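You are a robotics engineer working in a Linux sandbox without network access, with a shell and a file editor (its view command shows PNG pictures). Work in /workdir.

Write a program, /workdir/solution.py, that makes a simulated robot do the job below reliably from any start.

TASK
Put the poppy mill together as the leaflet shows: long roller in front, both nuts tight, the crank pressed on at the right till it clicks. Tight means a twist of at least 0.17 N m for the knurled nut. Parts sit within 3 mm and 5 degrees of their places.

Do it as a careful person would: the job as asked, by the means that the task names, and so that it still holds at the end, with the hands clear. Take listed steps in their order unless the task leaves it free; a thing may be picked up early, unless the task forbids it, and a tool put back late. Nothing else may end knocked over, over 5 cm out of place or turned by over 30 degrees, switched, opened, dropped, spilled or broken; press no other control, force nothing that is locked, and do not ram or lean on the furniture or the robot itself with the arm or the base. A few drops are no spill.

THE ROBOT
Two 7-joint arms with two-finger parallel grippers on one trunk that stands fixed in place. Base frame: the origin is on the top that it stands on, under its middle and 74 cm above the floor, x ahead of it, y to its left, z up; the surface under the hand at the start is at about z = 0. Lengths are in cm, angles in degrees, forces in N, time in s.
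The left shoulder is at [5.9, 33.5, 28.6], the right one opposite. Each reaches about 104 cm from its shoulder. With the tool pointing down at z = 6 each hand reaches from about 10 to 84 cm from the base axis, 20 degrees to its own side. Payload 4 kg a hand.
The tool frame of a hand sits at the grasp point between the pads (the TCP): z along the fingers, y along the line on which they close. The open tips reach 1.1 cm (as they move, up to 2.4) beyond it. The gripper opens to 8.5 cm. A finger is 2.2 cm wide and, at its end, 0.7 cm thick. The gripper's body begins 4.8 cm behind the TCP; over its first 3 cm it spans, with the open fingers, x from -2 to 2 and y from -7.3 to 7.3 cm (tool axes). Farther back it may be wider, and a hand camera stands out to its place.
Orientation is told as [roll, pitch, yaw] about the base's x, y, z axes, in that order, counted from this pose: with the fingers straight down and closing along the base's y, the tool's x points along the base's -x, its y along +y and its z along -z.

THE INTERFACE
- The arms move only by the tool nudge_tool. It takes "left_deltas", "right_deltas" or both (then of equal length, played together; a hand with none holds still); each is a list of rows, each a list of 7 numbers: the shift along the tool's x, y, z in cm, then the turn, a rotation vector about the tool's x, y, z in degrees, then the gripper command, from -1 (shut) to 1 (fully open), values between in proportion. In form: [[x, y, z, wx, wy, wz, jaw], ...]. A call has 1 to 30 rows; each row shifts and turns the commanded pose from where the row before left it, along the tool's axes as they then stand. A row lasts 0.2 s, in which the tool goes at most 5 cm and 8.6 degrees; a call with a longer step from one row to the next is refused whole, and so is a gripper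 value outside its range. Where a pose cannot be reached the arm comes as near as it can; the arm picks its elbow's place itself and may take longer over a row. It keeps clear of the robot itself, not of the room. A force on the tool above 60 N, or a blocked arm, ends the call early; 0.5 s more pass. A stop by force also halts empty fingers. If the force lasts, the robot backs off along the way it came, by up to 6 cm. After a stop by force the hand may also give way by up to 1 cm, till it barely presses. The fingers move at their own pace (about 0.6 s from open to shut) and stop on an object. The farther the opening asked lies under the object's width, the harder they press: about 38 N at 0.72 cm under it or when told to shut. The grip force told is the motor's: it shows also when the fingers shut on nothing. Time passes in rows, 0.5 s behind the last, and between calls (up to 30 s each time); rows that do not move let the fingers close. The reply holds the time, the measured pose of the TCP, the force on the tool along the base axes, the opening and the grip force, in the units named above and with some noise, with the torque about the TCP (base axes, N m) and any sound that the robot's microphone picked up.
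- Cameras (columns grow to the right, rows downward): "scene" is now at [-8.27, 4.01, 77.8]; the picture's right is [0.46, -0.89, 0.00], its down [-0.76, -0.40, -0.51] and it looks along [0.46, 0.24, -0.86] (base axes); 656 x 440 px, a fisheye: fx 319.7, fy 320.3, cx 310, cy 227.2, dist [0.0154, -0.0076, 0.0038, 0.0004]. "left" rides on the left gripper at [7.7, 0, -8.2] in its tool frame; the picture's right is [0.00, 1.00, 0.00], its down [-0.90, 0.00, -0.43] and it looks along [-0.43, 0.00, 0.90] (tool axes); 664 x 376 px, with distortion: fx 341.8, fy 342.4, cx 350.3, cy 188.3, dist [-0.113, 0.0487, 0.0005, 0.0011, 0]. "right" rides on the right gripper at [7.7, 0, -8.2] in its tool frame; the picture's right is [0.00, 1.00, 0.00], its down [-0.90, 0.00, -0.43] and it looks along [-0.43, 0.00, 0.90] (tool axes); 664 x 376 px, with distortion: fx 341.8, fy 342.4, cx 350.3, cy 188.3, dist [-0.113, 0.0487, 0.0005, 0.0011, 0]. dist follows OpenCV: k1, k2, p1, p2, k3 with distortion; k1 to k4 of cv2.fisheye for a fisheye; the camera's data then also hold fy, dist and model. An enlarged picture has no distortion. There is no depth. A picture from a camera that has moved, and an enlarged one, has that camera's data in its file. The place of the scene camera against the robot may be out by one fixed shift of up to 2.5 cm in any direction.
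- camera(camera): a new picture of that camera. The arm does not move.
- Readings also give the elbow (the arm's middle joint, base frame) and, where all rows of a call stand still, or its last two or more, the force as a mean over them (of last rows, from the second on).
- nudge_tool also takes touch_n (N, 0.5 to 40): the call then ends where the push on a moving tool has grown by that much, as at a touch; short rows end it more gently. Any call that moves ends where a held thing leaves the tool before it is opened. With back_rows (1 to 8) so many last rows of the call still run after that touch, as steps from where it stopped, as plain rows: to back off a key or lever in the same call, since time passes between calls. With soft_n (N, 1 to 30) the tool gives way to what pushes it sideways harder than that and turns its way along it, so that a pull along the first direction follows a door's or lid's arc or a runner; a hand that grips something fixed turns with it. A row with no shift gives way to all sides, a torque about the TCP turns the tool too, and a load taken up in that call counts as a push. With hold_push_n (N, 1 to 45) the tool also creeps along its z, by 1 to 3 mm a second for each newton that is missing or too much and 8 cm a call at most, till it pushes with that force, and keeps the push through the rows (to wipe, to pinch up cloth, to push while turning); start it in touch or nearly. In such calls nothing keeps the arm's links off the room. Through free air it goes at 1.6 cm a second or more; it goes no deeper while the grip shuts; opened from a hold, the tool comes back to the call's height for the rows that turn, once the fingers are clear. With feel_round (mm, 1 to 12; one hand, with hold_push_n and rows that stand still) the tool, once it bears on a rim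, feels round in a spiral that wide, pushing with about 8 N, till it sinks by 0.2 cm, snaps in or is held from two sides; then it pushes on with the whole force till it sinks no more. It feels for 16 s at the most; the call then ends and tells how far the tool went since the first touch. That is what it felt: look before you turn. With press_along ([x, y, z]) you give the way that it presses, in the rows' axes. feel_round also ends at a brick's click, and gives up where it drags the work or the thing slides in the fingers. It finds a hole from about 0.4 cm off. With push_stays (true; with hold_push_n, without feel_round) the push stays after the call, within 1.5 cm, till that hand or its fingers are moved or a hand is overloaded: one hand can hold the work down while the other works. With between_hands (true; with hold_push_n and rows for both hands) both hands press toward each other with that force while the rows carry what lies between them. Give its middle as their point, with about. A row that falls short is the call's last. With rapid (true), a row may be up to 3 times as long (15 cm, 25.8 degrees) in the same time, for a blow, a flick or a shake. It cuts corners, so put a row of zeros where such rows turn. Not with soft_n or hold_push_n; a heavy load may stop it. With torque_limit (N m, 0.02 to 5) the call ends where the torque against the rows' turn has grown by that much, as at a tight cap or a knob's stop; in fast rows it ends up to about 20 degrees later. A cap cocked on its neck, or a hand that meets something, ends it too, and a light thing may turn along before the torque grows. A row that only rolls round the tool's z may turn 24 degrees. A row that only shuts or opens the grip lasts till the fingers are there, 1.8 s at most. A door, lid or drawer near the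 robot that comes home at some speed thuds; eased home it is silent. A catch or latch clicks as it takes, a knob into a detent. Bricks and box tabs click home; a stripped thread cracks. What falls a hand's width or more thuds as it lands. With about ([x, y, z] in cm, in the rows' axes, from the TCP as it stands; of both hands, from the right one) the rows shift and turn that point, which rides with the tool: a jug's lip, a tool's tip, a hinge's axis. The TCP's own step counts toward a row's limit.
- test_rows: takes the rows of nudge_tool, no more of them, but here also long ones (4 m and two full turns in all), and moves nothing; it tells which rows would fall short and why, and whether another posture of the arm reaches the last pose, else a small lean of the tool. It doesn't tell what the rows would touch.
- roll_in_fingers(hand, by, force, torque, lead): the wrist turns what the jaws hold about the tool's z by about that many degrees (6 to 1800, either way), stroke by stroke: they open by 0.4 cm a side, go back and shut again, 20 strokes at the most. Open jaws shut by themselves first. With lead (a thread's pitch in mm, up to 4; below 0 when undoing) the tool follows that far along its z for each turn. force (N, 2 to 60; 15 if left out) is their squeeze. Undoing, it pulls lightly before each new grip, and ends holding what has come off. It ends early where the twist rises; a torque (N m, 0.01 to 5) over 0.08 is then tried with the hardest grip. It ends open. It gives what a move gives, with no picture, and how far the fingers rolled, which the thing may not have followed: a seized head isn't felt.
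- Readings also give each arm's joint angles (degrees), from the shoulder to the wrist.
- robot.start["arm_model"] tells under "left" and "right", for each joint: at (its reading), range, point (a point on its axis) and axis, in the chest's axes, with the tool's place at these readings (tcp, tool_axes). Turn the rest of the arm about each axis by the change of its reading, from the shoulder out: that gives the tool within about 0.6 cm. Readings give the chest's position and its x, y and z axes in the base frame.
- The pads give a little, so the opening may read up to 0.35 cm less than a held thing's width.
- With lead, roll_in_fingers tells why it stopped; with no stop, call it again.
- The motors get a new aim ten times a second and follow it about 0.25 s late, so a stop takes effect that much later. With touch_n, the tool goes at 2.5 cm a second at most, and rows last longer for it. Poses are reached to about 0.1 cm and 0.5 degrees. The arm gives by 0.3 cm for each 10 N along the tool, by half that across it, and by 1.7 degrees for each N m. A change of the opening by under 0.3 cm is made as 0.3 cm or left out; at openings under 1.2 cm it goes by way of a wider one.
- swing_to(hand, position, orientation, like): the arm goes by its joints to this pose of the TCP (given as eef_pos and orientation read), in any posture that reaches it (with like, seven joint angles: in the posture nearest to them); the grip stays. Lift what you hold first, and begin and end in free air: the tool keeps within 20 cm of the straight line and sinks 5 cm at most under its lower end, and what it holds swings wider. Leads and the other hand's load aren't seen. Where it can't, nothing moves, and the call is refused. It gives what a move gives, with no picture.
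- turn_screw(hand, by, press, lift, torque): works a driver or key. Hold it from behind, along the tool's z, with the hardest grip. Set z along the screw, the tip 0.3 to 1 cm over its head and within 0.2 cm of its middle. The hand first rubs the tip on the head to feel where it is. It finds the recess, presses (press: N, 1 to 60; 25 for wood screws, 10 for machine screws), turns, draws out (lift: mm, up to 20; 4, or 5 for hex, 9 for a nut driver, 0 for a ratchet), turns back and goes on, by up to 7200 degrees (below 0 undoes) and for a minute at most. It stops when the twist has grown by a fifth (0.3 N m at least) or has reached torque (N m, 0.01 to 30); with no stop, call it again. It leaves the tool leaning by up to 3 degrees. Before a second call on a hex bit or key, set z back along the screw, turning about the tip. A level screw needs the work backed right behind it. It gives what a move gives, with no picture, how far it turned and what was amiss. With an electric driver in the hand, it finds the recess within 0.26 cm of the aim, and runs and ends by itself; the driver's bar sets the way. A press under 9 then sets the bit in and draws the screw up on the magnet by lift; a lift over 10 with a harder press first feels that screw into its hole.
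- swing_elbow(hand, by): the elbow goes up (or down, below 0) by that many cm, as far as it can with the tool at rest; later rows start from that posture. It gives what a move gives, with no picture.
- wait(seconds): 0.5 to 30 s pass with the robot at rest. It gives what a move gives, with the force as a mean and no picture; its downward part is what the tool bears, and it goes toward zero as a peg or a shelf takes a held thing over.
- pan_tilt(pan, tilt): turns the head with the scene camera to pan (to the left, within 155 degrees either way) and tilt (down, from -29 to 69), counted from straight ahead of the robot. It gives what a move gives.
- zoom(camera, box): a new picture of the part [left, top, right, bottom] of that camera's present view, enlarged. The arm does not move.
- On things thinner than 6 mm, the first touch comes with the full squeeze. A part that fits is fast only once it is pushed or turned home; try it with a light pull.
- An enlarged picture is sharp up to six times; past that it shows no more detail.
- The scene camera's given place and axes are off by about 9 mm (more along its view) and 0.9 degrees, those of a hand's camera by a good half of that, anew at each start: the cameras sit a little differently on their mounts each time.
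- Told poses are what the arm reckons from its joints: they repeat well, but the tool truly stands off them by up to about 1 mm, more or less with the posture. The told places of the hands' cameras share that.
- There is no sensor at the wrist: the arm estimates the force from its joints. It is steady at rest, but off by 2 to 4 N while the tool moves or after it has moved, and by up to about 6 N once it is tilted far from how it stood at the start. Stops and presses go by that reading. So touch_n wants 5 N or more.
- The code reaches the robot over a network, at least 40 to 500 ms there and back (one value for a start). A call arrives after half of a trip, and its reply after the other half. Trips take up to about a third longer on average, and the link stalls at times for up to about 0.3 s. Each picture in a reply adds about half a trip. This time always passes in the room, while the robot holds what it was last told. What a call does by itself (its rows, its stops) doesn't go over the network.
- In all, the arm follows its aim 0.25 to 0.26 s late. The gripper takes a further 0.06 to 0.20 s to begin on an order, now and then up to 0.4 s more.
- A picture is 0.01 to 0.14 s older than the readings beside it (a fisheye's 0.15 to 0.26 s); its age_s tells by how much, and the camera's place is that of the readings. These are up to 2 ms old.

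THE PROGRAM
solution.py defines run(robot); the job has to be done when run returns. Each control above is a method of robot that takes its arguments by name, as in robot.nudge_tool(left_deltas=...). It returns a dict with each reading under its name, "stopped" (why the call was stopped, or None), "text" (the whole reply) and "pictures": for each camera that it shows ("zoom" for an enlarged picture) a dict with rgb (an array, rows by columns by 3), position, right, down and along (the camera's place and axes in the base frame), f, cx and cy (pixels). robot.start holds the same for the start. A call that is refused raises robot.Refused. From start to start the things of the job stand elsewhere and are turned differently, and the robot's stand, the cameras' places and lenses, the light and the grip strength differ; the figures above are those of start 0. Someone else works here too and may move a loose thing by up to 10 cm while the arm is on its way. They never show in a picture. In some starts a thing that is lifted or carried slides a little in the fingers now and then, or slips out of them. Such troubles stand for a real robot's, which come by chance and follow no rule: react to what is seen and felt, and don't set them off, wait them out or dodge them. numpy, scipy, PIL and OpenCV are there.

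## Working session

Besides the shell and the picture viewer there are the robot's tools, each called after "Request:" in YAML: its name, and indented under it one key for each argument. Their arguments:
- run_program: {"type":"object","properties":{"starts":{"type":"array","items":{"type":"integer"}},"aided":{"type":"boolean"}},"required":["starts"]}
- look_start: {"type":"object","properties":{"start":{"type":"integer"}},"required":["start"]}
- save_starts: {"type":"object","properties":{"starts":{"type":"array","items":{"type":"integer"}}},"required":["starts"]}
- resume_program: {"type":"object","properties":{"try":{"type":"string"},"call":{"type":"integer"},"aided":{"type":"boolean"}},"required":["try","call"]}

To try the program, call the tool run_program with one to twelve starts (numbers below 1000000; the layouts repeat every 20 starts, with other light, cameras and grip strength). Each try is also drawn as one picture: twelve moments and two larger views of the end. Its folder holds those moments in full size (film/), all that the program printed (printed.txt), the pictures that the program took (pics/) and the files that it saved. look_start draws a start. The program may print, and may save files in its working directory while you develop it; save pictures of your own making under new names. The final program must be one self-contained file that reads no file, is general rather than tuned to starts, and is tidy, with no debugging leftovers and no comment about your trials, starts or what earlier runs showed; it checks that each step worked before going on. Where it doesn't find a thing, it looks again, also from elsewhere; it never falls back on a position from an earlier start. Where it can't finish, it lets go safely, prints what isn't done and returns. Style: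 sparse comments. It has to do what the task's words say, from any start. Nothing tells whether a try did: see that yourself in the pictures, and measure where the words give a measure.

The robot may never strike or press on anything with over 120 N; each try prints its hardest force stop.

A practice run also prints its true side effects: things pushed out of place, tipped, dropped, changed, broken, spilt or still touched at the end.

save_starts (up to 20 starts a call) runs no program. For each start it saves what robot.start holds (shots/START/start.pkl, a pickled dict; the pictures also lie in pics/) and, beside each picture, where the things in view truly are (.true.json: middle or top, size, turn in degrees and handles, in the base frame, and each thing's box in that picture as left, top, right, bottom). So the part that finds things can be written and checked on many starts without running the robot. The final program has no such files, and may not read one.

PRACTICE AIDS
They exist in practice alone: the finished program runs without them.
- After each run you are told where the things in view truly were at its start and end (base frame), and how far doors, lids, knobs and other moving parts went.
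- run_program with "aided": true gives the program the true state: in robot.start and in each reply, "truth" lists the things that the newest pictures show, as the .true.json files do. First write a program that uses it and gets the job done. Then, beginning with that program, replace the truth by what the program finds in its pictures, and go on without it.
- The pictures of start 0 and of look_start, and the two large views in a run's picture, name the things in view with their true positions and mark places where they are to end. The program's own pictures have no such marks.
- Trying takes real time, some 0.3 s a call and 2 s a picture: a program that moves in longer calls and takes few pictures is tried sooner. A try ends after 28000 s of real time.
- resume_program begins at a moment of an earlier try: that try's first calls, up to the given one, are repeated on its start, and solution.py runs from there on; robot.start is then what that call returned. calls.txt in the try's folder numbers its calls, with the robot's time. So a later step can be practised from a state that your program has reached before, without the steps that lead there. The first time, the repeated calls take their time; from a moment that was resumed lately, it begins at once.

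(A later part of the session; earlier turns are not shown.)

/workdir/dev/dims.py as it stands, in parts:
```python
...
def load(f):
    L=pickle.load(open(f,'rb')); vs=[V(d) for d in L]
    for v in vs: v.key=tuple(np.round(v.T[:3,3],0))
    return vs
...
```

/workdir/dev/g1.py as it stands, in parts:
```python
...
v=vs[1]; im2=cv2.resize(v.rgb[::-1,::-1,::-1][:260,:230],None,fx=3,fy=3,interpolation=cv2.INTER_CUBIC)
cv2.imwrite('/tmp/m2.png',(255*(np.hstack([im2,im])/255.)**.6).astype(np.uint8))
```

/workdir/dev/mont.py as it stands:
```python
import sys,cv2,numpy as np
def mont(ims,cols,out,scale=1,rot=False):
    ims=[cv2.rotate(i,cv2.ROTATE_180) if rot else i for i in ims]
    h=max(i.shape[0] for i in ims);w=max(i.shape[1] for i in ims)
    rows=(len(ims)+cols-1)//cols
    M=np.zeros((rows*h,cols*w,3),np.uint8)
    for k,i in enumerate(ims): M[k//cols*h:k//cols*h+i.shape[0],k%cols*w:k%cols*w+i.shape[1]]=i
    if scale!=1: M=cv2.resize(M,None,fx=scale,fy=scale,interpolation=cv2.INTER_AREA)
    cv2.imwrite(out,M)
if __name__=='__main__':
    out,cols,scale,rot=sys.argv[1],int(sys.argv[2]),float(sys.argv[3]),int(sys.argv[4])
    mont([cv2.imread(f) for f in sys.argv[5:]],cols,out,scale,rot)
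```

```bash
cd /workdir; cat > /tmp/v.py <<'E'
import sys,pickle,cv2,numpy as np
sys.path.insert(0,'/workdir/dev')
from mont import mont
L=pickle.load(open('runs/009_start100/log.pkl','rb'))
for i,d in enumerate(L[1:],1): print(i,d['cam'],d['tag'],d['rgb'].shape,round(d['f']),d['zoom'],np.round(d['position'],1),np.round(d['along'],2))
ims=[np.ascontiguousarray(L[i]['rgb'][:,:,::-1]) for i in (5,6,7,2,3,4)]
mont(ims,3,'/tmp/m.png',0.8)
print(L[0]['start'].keys())
print(L[0]['start']['arm_model'])
E
python3 /tmp/v.py
```

```text
1 scene raw (440, 656, 3) 320 None [-7.8 -0.  77.4] [ 0.47 -0.   -0.88]
2 scene 24 36 (656, 656, 3) 745 [np.float64(73.13907729995125), np.float64(150.2499492095338), np.float64(280.62848327806864), np.float64(357.7393551876512)] [-7.8 -0.  77.4] [ 0.47 -0.   -0.88]
3 scene 24 0 (656, 656, 3) 828 [np.float64(196.58931647574104), np.float64(142.1710654992918), np.float64(423.28621296995584), np.float64(368.8679619935066)] [-7.8 -0.  77.4] [ 0.47 -0.   -0.88]
4 scene 24 -36 (656, 656, 3) 748 [np.float64(339.24792585553695), np.float64(150.1420880974901), np.float64(546.7373318336543), np.float64(357.63149407560746)] [-7.8 -0.  77.4] [ 0.47 -0.   -0.88]
5 scene 62 36 (656, 656, 3) 940 [np.float64(115.48772953760616), np.float64(61.97353549615298), np.float64(285.84604105703863), np.float64(232.33184701558548)] [-7.8 -0.  77.4] [ 0.47 -0.   -0.88]
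6 scene 62 0 (656, 656, 3) 1016 [np.float64(219.6310775042345), np.float64(53.770579252072594), np.float64(400.1490004519964), np.float64(234.2885021998345)] [-7.8 -0.  77.4] [ 0.47 -0.   -0.88]
7 scene 62 -36 (656, 656, 3) 939 [np.float64(333.9387407483681), np.float64(61.88851501205676), np.float64(504.2970522678006), np.float64(232.24682653148926)] [-7.8 -0.  77.4] [ 0.47 -0.   -0.88]
8 left fingers (377, 664, 3) 485 [130, 200, 570, 376] [38.3 24.  56.1] [ 0.43 -0.   -0.9 ]
9 right fingers (377, 664, 3) 485 [130, 200, 570, 376] [ 38.3 -24.   56.1] [ 0.43 -0.   -0.9 ]
10 left wide (377, 664, 3) 319 [0, 0, 664, 376] [17.3 20.6 30.1] [ 0.42  0.07 -0.9 ]
11 right wide (377, 664, 3) 319 [0, 0, 664, 376] [ 18.1 -21.3  30.2] [ 0.39  0.18 -0.9 ]
dict_keys(['stopped', 'text', 'clock', 'left_eef_pos', 'left_orientation', 'left_ft_force', 'left_moment', 'left_opening', 'left_finger_force', 'left_joint angles', 'left_elbow', 'right_eef_pos', 'right_orientation', 'right_ft_force', 'right_moment', 'right_opening', 'right_finger_force', 'right_joint angles', 'right_elbow', 'chest position', 'chest axes', 'head pan, tilt', 'arm_model'])
{'left': {'at': [-5.75, 11.16, -30.66, 92.96, 5.81, 77.39, 154.28], 'range': [[-175.0, 175.0], [-126.0, 126.0], [-175.0, 175.0], [2.0, 145.0], [-175.0, 175.0], [-117.0, 117.0], [-175.0, 175.0]], 'point': [[6.0, 33.0, -12.83], [5.95, 33.53, 0.0], [9.93, 34.58, 20.64], [13.72, 34.41, 41.35], [31.79, 25.01, 36.89], [41.1, 20.51, 34.59], [41.12, 20.48, 17.85]], 'axis': [[0.0, 0.0, -1.0], [-0.1002, 0.995, 0.0], [0.1925, 0.0194, 0.9811], [0.4116, 0.906, -0.0987], [0.8797, -0.4232, -0.2168], [0.4336, 0.9011, 0.0001], [0.0013, -0.0005, -1.0]], 'slides': [False, False, False, False, False, False, False], 'tcp': [41.14, 20.48, 3.64], 'tool_axes': [[-1.0, -0.0004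, -0.0013], [-0.0004, 1.0, -0.0005], [0.0013, -0.0005, -1.0]]}, 'right': {'at': [35.89, 10.3, -2.76, 76.83, 0.52, 92.91, 141.42], 'range': [[-175.0, 175.0], [-126.0, 126.0], [-175.0, 175.0], [2.0, 145.0], [-175.0, 175.0], [-117.0, 117.0], [-175.0, 175.0]], 'point': [[6.0, -33.0, -12.83], [6.32, -33.44, 0.0], [9.74, -31.75, 20.7], [12.39, -29.04, 41.41], [28.26, -15.56, 42.46], [36.52, -8.95, 42.99], [36.51, -8.95, 26.25]], 'axis': [[0.0, 0.0, 1.0], [-0.5862, 0.8102, 0.0], [-0.1449, -0.1048, -0.9839], [-0.6239, 0.7815, 0.0086], [-0.7808, -0.6228, -0.0502], [-0.6235, 0.7818, -0.0005], [0.0001, 0.0007, 1.0]], 'slides': [False, False, False, False, False, False, False], 'tcp': [36.51, -8.96, 12.04], 'tool_axes': [[-1.0, 0.0001, 0.0001], [0.0001, 1.0, -0.0007], [-0.0001, -0.0007, -1.0]]}}
```

View /tmp/m.png

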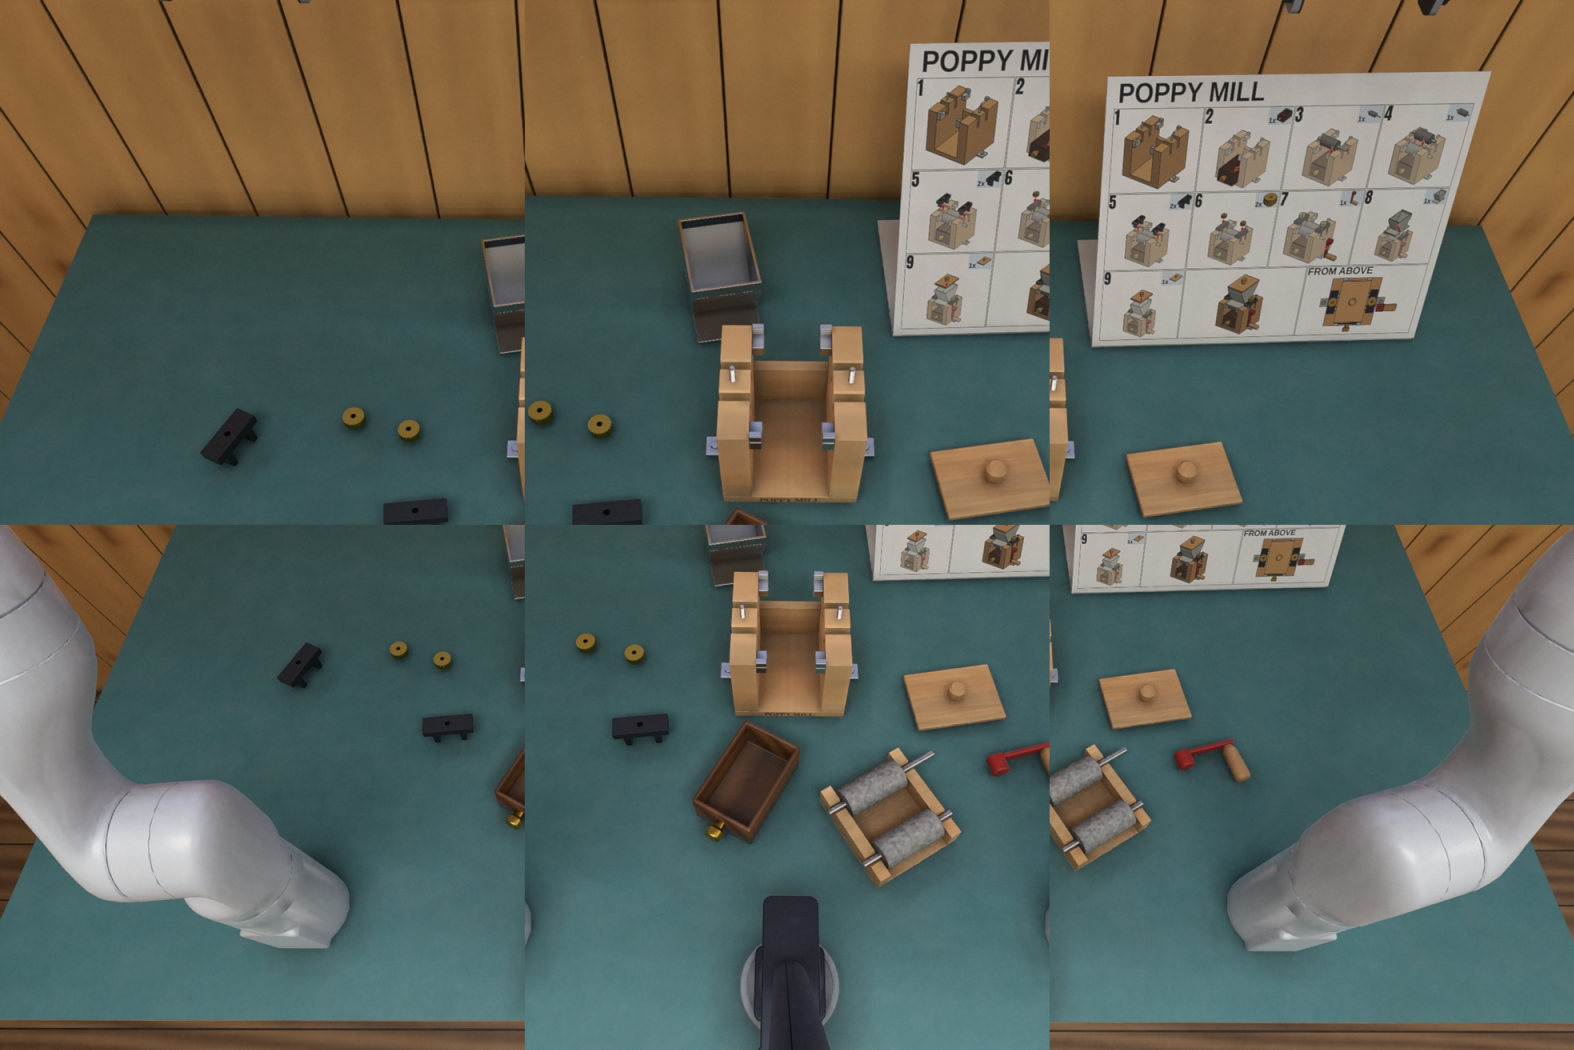

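Request:
run_program:
  starts: [112,113,114,115,116,117,118,119]

```text
start 112: the program ran to its end; ended at 15 s after 15 calls; force stops 0; side effects: none; picture: runs/010_start112/film.png
truly, at the start (base frame, cm): meal scuttle middle [16.8, -5.8, 2.5], turned -61.0 degrees; long roller middle [44.9, -32.0, 2.8], turned -3.0 degrees; short roller middle [37.8, -30.2, 2.8], turned -3.0 degrees; axle keeper middle [39.8, 7.5, 1.6], turned -9.0 degrees; axle keeper middle [24.8, 16.6, 1.6], turned -34.0 degrees; seed hopper middle [50.3, 14.9, 4.3], turned -20.0 degrees; hopper cover middle [55.3, -8.0, 1.8], turned -3.0 degrees; knurled nut middle [34.0, 18.0, 0.8], turned -90.0 degrees; knurled nut middle [23.0, 24.5, 0.8], turned 13.0 degrees; mill crank middle [36.5, -47.7, 1.1], turned -53.0 degrees; roller rest middle [41.4, -30.4, 1.6], turned -93.0 degrees; leaflet middle [62.3, -40.6, 13.3], turned -83.0 degrees
truly, at the end (base frame, cm): meal scuttle middle [16.8, -5.8, 2.5], turned -61.0 degrees; long roller middle [44.9, -32.0, 2.8], turned -3.0 degrees; short roller middle [37.8, -30.2, 2.8], turned -3.0 degrees; axle keeper middle [39.8, 7.5, 1.6], turned -9.0 degrees; axle keeper middle [24.8, 16.6, 1.6], turned -34.0 degrees; seed hopper middle [50.3, 14.9, 4.3], turned -20.0 degrees; hopper cover middle [55.3, -8.0, 1.8], turned -3.0 degrees; knurled nut middle [34.0, 18.0, 0.8], turned -90.0 degrees; knurled nut middle [23.0, 24.5, 0.8], turned 13.0 degrees; mill crank middle [36.5, -47.7, 1.1], turned -53.0 degrees; roller rest middle [41.4, -30.4, 1.6], turned -93.0 degrees; leaflet middle [62.3, -40.6, 13.3], turned -83.0 degrees

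start 113: the program ran to its end; ended at 18 s after 15 calls; force stops 0; side effects: none; picture: runs/010_start113/film.png
truly, at the start (base frame, cm): meal scuttle middle [29.6, 24.3, 2.5], turned -171.0 degrees; long roller middle [21.4, -8.7, 2.8], turned 26.0 degrees; short roller middle [14.3, -10.7, 2.8], turned 26.0 degrees; axle keeper middle [22.2, 6.2, 1.6], turned 92.0 degrees; axle keeper middle [19.3, 12.7, 1.6], turned 30.0 degrees; seed hopper middle [37.4, 44.4, 4.3], turned 110.0 degrees; hopper cover middle [37.5, -28.2, 1.8], turned -178.0 degrees; knurled nut middle [44.4, 24.5, 0.8], turned 35.0 degrees; knurled nut middle [38.8, 24.3, 0.8], turned -146.0 degrees; mill crank middle [19.5, -32.7, 1.1], turned -46.0 degrees; roller rest middle [17.6, -9.0, 1.6], turned -64.0 degrees; leaflet middle [64.8, -31.3, 13.3], turned -83.0 degrees
truly, at the end (base frame, cm): meal scuttle middle [29.6, 24.3, 2.5], turned -171.0 degrees; long roller middle [21.4, -8.7, 2.8], turned 26.0 degrees; short roller middle [14.3, -10.7, 2.8], turned 26.0 degrees; axle keeper middle [22.2, 6.2, 1.6], turned 92.0 degrees; axle keeper middle [19.3, 12.7, 1.6], turned 30.0 degrees; seed hopper middle [37.4, 44.4, 4.3], turned 110.0 degrees; hopper cover middle [37.5, -28.2, 1.8], turned -178.0 degrees; knurled nut middle [44.4, 24.5, 0.8], turned 35.0 degrees; knurled nut middle [38.8, 24.3, 0.8], turned -146.0 degrees; mill crank middle [19.5, -32.7, 1.1], turned -46.0 degrees; roller rest middle [17.6, -9.0, 1.6], turned -64.0 degrees; leaflet middle [64.8, -31.3, 13.3], turned -83.0 degrees

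start 114: the program ran to its end; ended at 9 s after 15 calls; force stops 0; side effects: none; picture: runs/010_start114/film.png
truly, at the start (base frame, cm): meal scuttle middle [17.5, 17.1, 2.5], turned -80.0 degrees; long roller middle [25.6, -26.5, 2.8], turned 32.0 degrees; short roller middle [18.8, -29.2, 2.8], turned 32.0 degrees; axle keeper middle [25.2, -11.5, 1.6], turned 76.0 degrees; axle keeper middle [30.7, 23.3, 1.6], turned -36.0 degrees; seed hopper middle [49.5, 8.0, 4.3], turned 49.0 degrees; hopper cover middle [40.8, -34.4, 1.8], turned -2.0 degrees; knurled nut middle [31.8, 14.2, 0.8], turned -105.0 degrees; knurled nut middle [40.5, 28.6, 0.8], turned -79.0 degrees; mill crank middle [25.2, -42.1, 1.1], turned 91.0 degrees; leaflet middle [62.7, -29.3, 13.3], turned -85.0 degrees; roller rest middle [21.9, -27.2, 1.6], turned -58.0 degrees
truly, at the end (base frame, cm): meal scuttle middle [17.5, 17.1, 2.5], turned -80.0 degrees; long roller middle [25.6, -26.5, 2.8], turned 32.0 degrees; short roller middle [18.8, -29.2, 2.8], turned 32.0 degrees; axle keeper middle [25.2, -11.5, 1.6], turned 76.0 degrees; axle keeper middle [30.7, 23.3, 1.6], turned -36.0 degrees; seed hopper middle [49.5, 8.0, 4.3], turned 49.0 degrees; hopper cover middle [40.8, -34.4, 1.8], turned -2.0 degrees; knurled nut middle [31.8, 14.2, 0.8], turned -105.0 degrees; knurled nut middle [40.5, 28.6, 0.8], turned -79.0 degrees; mill crank middle [25.2, -42.1, 1.1], turned 91.0 degrees; roller rest middle [21.9, -27.2, 1.6], turned -58.0 degrees; leaflet middle [62.7, -29.3, 13.3], turned -85.0 degrees

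start 115: the program ran to its end; ended at 10 s after 15 calls; force stops 0; side effects: none; picture: runs/010_start115/film.png
truly, at the start (base frame, cm): meal scuttle middle [16.0, 5.1, 2.5], turned 155.0 degrees; long roller middle [21.4, -23.0, 2.8], turned -13.0 degrees; short roller middle [14.7, -20.0, 2.8], turned -13.0 degrees; axle keeper middle [29.4, 33.1, 1.6], turned -170.0 degrees; axle keeper middle [16.4, 32.9, 1.6], turned 100.0 degrees; seed hopper middle [16.9, 23.6, 4.3], turned 81.0 degrees; hopper cover middle [36.7, -29.4, 1.8], turned -77.0 degrees; knurled nut middle [26.4, 18.3, 0.8], turned 179.0 degrees; knurled nut middle [34.8, 31.2, 0.8], turned 47.0 degrees; mill crank middle [16.5, -36.3, 2.9], turned 178.0 degrees; leaflet middle [56.4, -26.6, 13.3], turned -92.0 degrees; roller rest middle [18.3, -20.8, 1.6], turned -103.0 degrees
truly, at the end (base frame, cm): meal scuttle middle [16.0, 5.1, 2.5], turned 155.0 degrees; long roller middle [21.4, -23.0, 2.8], turned -13.0 degrees; short roller middle [14.7, -20.0, 2.8], turned -13.0 degrees; axle keeper middle [29.4, 33.1, 1.6], turned -170.0 degrees; axle keeper middle [16.4, 32.9, 1.6], turned 100.0 degrees; seed hopper middle [16.9, 23.6, 4.3], turned 81.0 degrees; hopper cover middle [36.7, -29.4, 1.8], turned -77.0 degrees; knurled nut middle [26.4, 18.3, 0.8], turned 179.0 degrees; knurled nut middle [34.8, 31.2, 0.8], turned 47.0 degrees; mill crank middle [16.5, -36.3, 2.9], turned 178.0 degrees; roller rest middle [18.3, -20.8, 1.6], turned -103.0 degrees; leaflet middle [56.4, -26.6, 13.3], turned -92.0 degrees

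start 116: the program ran to its end; ended at 15 s after 15 calls; force stops 0; side effects: none; picture: runs/010_start116/film.png
truly, at the start (base frame, cm): meal scuttle middle [15.5, 1.7, 2.5], turned 135.0 degrees; long roller middle [24.3, -21.1, 2.8], turned -35.0 degrees; short roller middle [19.2, -15.9, 2.8], turned -35.0 degrees; axle keeper middle [16.3, 15.1, 1.6], turned 97.0 degrees; axle keeper middle [32.6, 38.9, 1.6], turned -15.0 degrees; seed hopper middle [23.3, 29.4, 4.3], turned -88.0 degrees; hopper cover middle [41.2, -25.8, 1.8], turned -75.0 degrees; knurled nut middle [38.2, 20.1, 0.8], turned -177.0 degrees; knurled nut middle [22.1, 38.0, 0.8], turned 167.0 degrees; mill crank middle [24.7, -35.0, 1.1], turned 11.0 degrees; roller rest middle [22.2, -17.9, 1.6], turned -125.0 degrees; leaflet middle [61.4, -29.3, 13.3], turned -89.0 degrees
truly, at the end (base frame, cm): meal scuttle middle [15.5, 1.7, 2.5], turned 135.0 degrees; long roller middle [24.3, -21.1, 2.8], turned -35.0 degrees; short roller middle [19.2, -15.9, 2.8], turned -35.0 degrees; axle keeper middle [16.3, 15.1, 1.6], turned 97.0 degrees; axle keeper middle [32.6, 38.9, 1.6], turned -15.0 degrees; seed hopper middle [23.3, 29.4, 4.3], turned -88.0 degrees; hopper cover middle [41.2, -25.8, 1.8], turned -75.0 degrees; knurled nut middle [38.2, 20.1, 0.8], turned -177.0 degrees; mill crank middle [24.7, -35.0, 1.1], turned 11.0 degrees; roller rest middle [22.2, -17.9, 1.6], turned -125.0 degrees; leaflet middle [61.4, -29.3, 13.3], turned -89.0 degrees

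start 117: the program ran to its end; ended at 13 s after 15 calls; force stops 0; side effects: none; picture: runs/010_start117/film.png
truly, at the start (base frame, cm): meal scuttle middle [34.6, 4.8, 2.5], turned 98.0 degrees; long roller middle [41.0, -28.7, 2.8], turned 22.0 degrees; short roller middle [33.8, -30.0, 2.8], turned 22.0 degrees; axle keeper middle [42.7, 23.3, 1.6], turned 156.0 degrees; axle keeper middle [31.9, 25.3, 1.6], turned 99.0 degrees; seed hopper middle [19.4, -8.2, 4.3], turned -99.0 degrees; hopper cover middle [58.4, -2.9, 1.8], turned 105.0 degrees; knurled nut middle [34.1, 17.5, 0.8], turned -118.0 degrees; knurled nut middle [31.3, 33.4, 0.8], turned 89.0 degrees; mill crank middle [24.1, -43.6, 1.1], turned -3.0 degrees; roller rest middle [37.2, -28.7, 1.6], turned -68.0 degrees
truly, at the end (base frame, cm): meal scuttle middle [34.6, 4.8, 2.5], turned 98.0 degrees; long roller middle [41.0, -28.7, 2.8], turned 22.0 degrees; short roller middle [33.8, -30.0, 2.8], turned 22.0 degrees; axle keeper middle [42.7, 23.3, 1.6], turned 156.0 degrees; axle keeper middle [31.9, 25.3, 1.6], turned 99.0 degrees; seed hopper middle [19.4, -8.2, 4.3], turned -99.0 degrees; hopper cover middle [58.4, -2.9, 1.8], turned 105.0 degrees; knurled nut middle [34.1, 17.5, 0.8], turned -118.0 degrees; knurled nut middle [31.3, 33.4, 0.8], turned 89.0 degrees; mill crank middle [24.1, -43.6, 1.1], turned -3.0 degrees; roller rest middle [37.2, -28.7, 1.6], turned -68.0 degrees; leaflet middle [62.1, -39.2, 13.3], turned -85.0 degrees

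start 118: the program ran to its end; ended at 19 s after 15 calls; force stops 0; side effects: none; picture: runs/010_start118/film.png
truly, at the start (base frame, cm): meal scuttle middle [11.1, 13.4, 2.5], turned -96.0 degrees; long roller middle [26.1, -28.7, 2.8], turned 25.0 degrees; short roller middle [19.0, -30.5, 2.8], turned 25.0 degrees; axle keeper middle [30.8, 23.1, 1.6], turned -169.0 degrees; axle keeper middle [32.1, 9.7, 1.6], turned -97.0 degrees; seed hopper middle [46.5, -2.2, 4.3], turned -20.0 degrees; hopper cover middle [10.8, -12.2, 1.8], turned -112.0 degrees; knurled nut middle [25.5, 15.7, 0.8], turned 162.0 degrees; knurled nut middle [24.3, 20.8, 0.8], turned -53.0 degrees; leaflet middle [49.6, -40.7, 13.3], turned -87.0 degrees; roller rest middle [22.4, -28.9, 1.6], turned -65.0 degrees
truly, at the end (base frame, cm): meal scuttle middle [11.1, 13.4, 2.5], turned -96.0 degrees; long roller middle [26.1, -28.7, 2.8], turned 25.0 degrees; short roller middle [19.0, -30.5, 2.8], turned 25.0 degrees; axle keeper middle [30.8, 23.1, 1.6], turned -169.0 degrees; axle keeper middle [32.1, 9.7, 1.6], turned -97.0 degrees; seed hopper middle [46.5, -2.2, 4.3], turned -20.0 degrees; hopper cover middle [10.8, -12.2, 1.8], turned -112.0 degrees; knurled nut middle [25.5, 15.7, 0.8], turned 162.0 degrees; knurled nut middle [24.3, 20.8, 0.8], turned -53.0 degrees; mill crank middle [18.0, -44.6, 1.1], turned -176.0 degrees; roller rest middle [22.4, -28.9, 1.6], turned -65.0 degrees; leaflet middle [49.6, -40.7, 13.3], turned -87.0 degrees

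start 119: the program ran to its end; ended at 13 s after 15 calls; force stops 0; side effects: none; picture: runs/010_start119/film.png
truly, at the start (base frame, cm): meal scuttle middle [25.3, 40.1, 2.5], turned 99.0 degrees; long roller middle [15.9, -20.0, 2.8], turned 9.0 degrees; short roller middle [8.6, -19.6, 2.8], turned 9.0 degrees; axle keeper middle [23.3, 6.3, 1.6], turned -149.0 degrees; axle keeper middle [56.9, 11.5, 1.6], turned -172.0 degrees; seed hopper middle [12.4, 15.2, 4.3], turned 83.0 degrees; hopper cover middle [32.4, -23.5, 1.8], turned -22.0 degrees; knurled nut middle [44.3, 13.0, 0.8], turned -54.0 degrees; knurled nut middle [30.5, 16.9, 0.8], turned -58.0 degrees; mill crank middle [18.1, -39.7, 2.9], turned 174.0 degrees; roller rest middle [12.2, -19.1, 1.6], turned -81.0 degrees; leaflet middle [59.8, -36.3, 13.3], turned -92.0 degrees
truly, at the end (base frame, cm): meal scuttle middle [25.3, 40.1, 2.5], turned 99.0 degrees; long roller middle [15.9, -20.0, 2.8], turned 9.0 degrees; short roller middle [8.6, -19.6, 2.8], turned 9.0 degrees; axle keeper middle [23.3, 6.3, 1.6], turned -149.0 degrees; axle keeper middle [56.9, 11.5, 1.6], turned -172.0 degrees; seed hopper middle [12.4, 15.2, 4.3], turned 83.0 degrees; hopper cover middle [32.4, -23.5, 1.8], turned -22.0 degrees; knurled nut middle [44.3, 13.0, 0.8], turned -54.0 degrees; knurled nut middle [30.5, 16.9, 0.8], turned -58.0 degrees; mill crank middle [18.1, -39.7, 2.9], turned 174.0 degrees; roller rest middle [12.2, -19.1, 1.6], turned -81.0 degrees; leaflet middle [59.8, -36.3, 13.3], turned -92.0 degrees
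```

```bash
cd /workdir; cat > /tmp/v.py <<'E'
import sys,pickle,cv2,numpy as np,glob
sys.path.insert(0,'/workdir/dev')
from mont import mont
ims=[]
for s in range(100,120):
    L=pickle.load(open(glob.glob(f'runs/0*_start{s}/log.pkl')[0],'rb'))
    xs,ys=np.meshgrid(np.arange(90,-6,-.25),np.arange(62,-62,-.25),indexing='ij')
    P=np.stack([xs,ys,np.zeros_like(xs)],-1)
    out=np.zeros(xs.shape+(3,),np.uint8)
    for d in L[2:8]:
        q=(P-d['position'])@np.array([d['right'],d['down'],d['along']]).T
        u=(q[...,0]/q[...,2]*d['f']+d['cx']).astype(np.float32); v=(q[...,1]/q[...,2]*d['f']+d['cy']).astype(np.float32)
        ok=(u>0)&(u<655)&(v>0)&(v<655)
        out[ok]=cv2.remap(cv2.GaussianBlur(d['rgb'],(0,0),1),u,v,cv2.INTER_LINEAR)[ok][:,::-1]
    cv2.putText(out,str(s-100),(4,20),0,.7,(0,255,255),2)
    ims.append(out)
mont(ims[:12],4,'/tmp/m.png',1); mont(ims[12:],4,'/tmp/m2.png',1)
E
python3 /tmp/v.py
```

```text
(no output)
```

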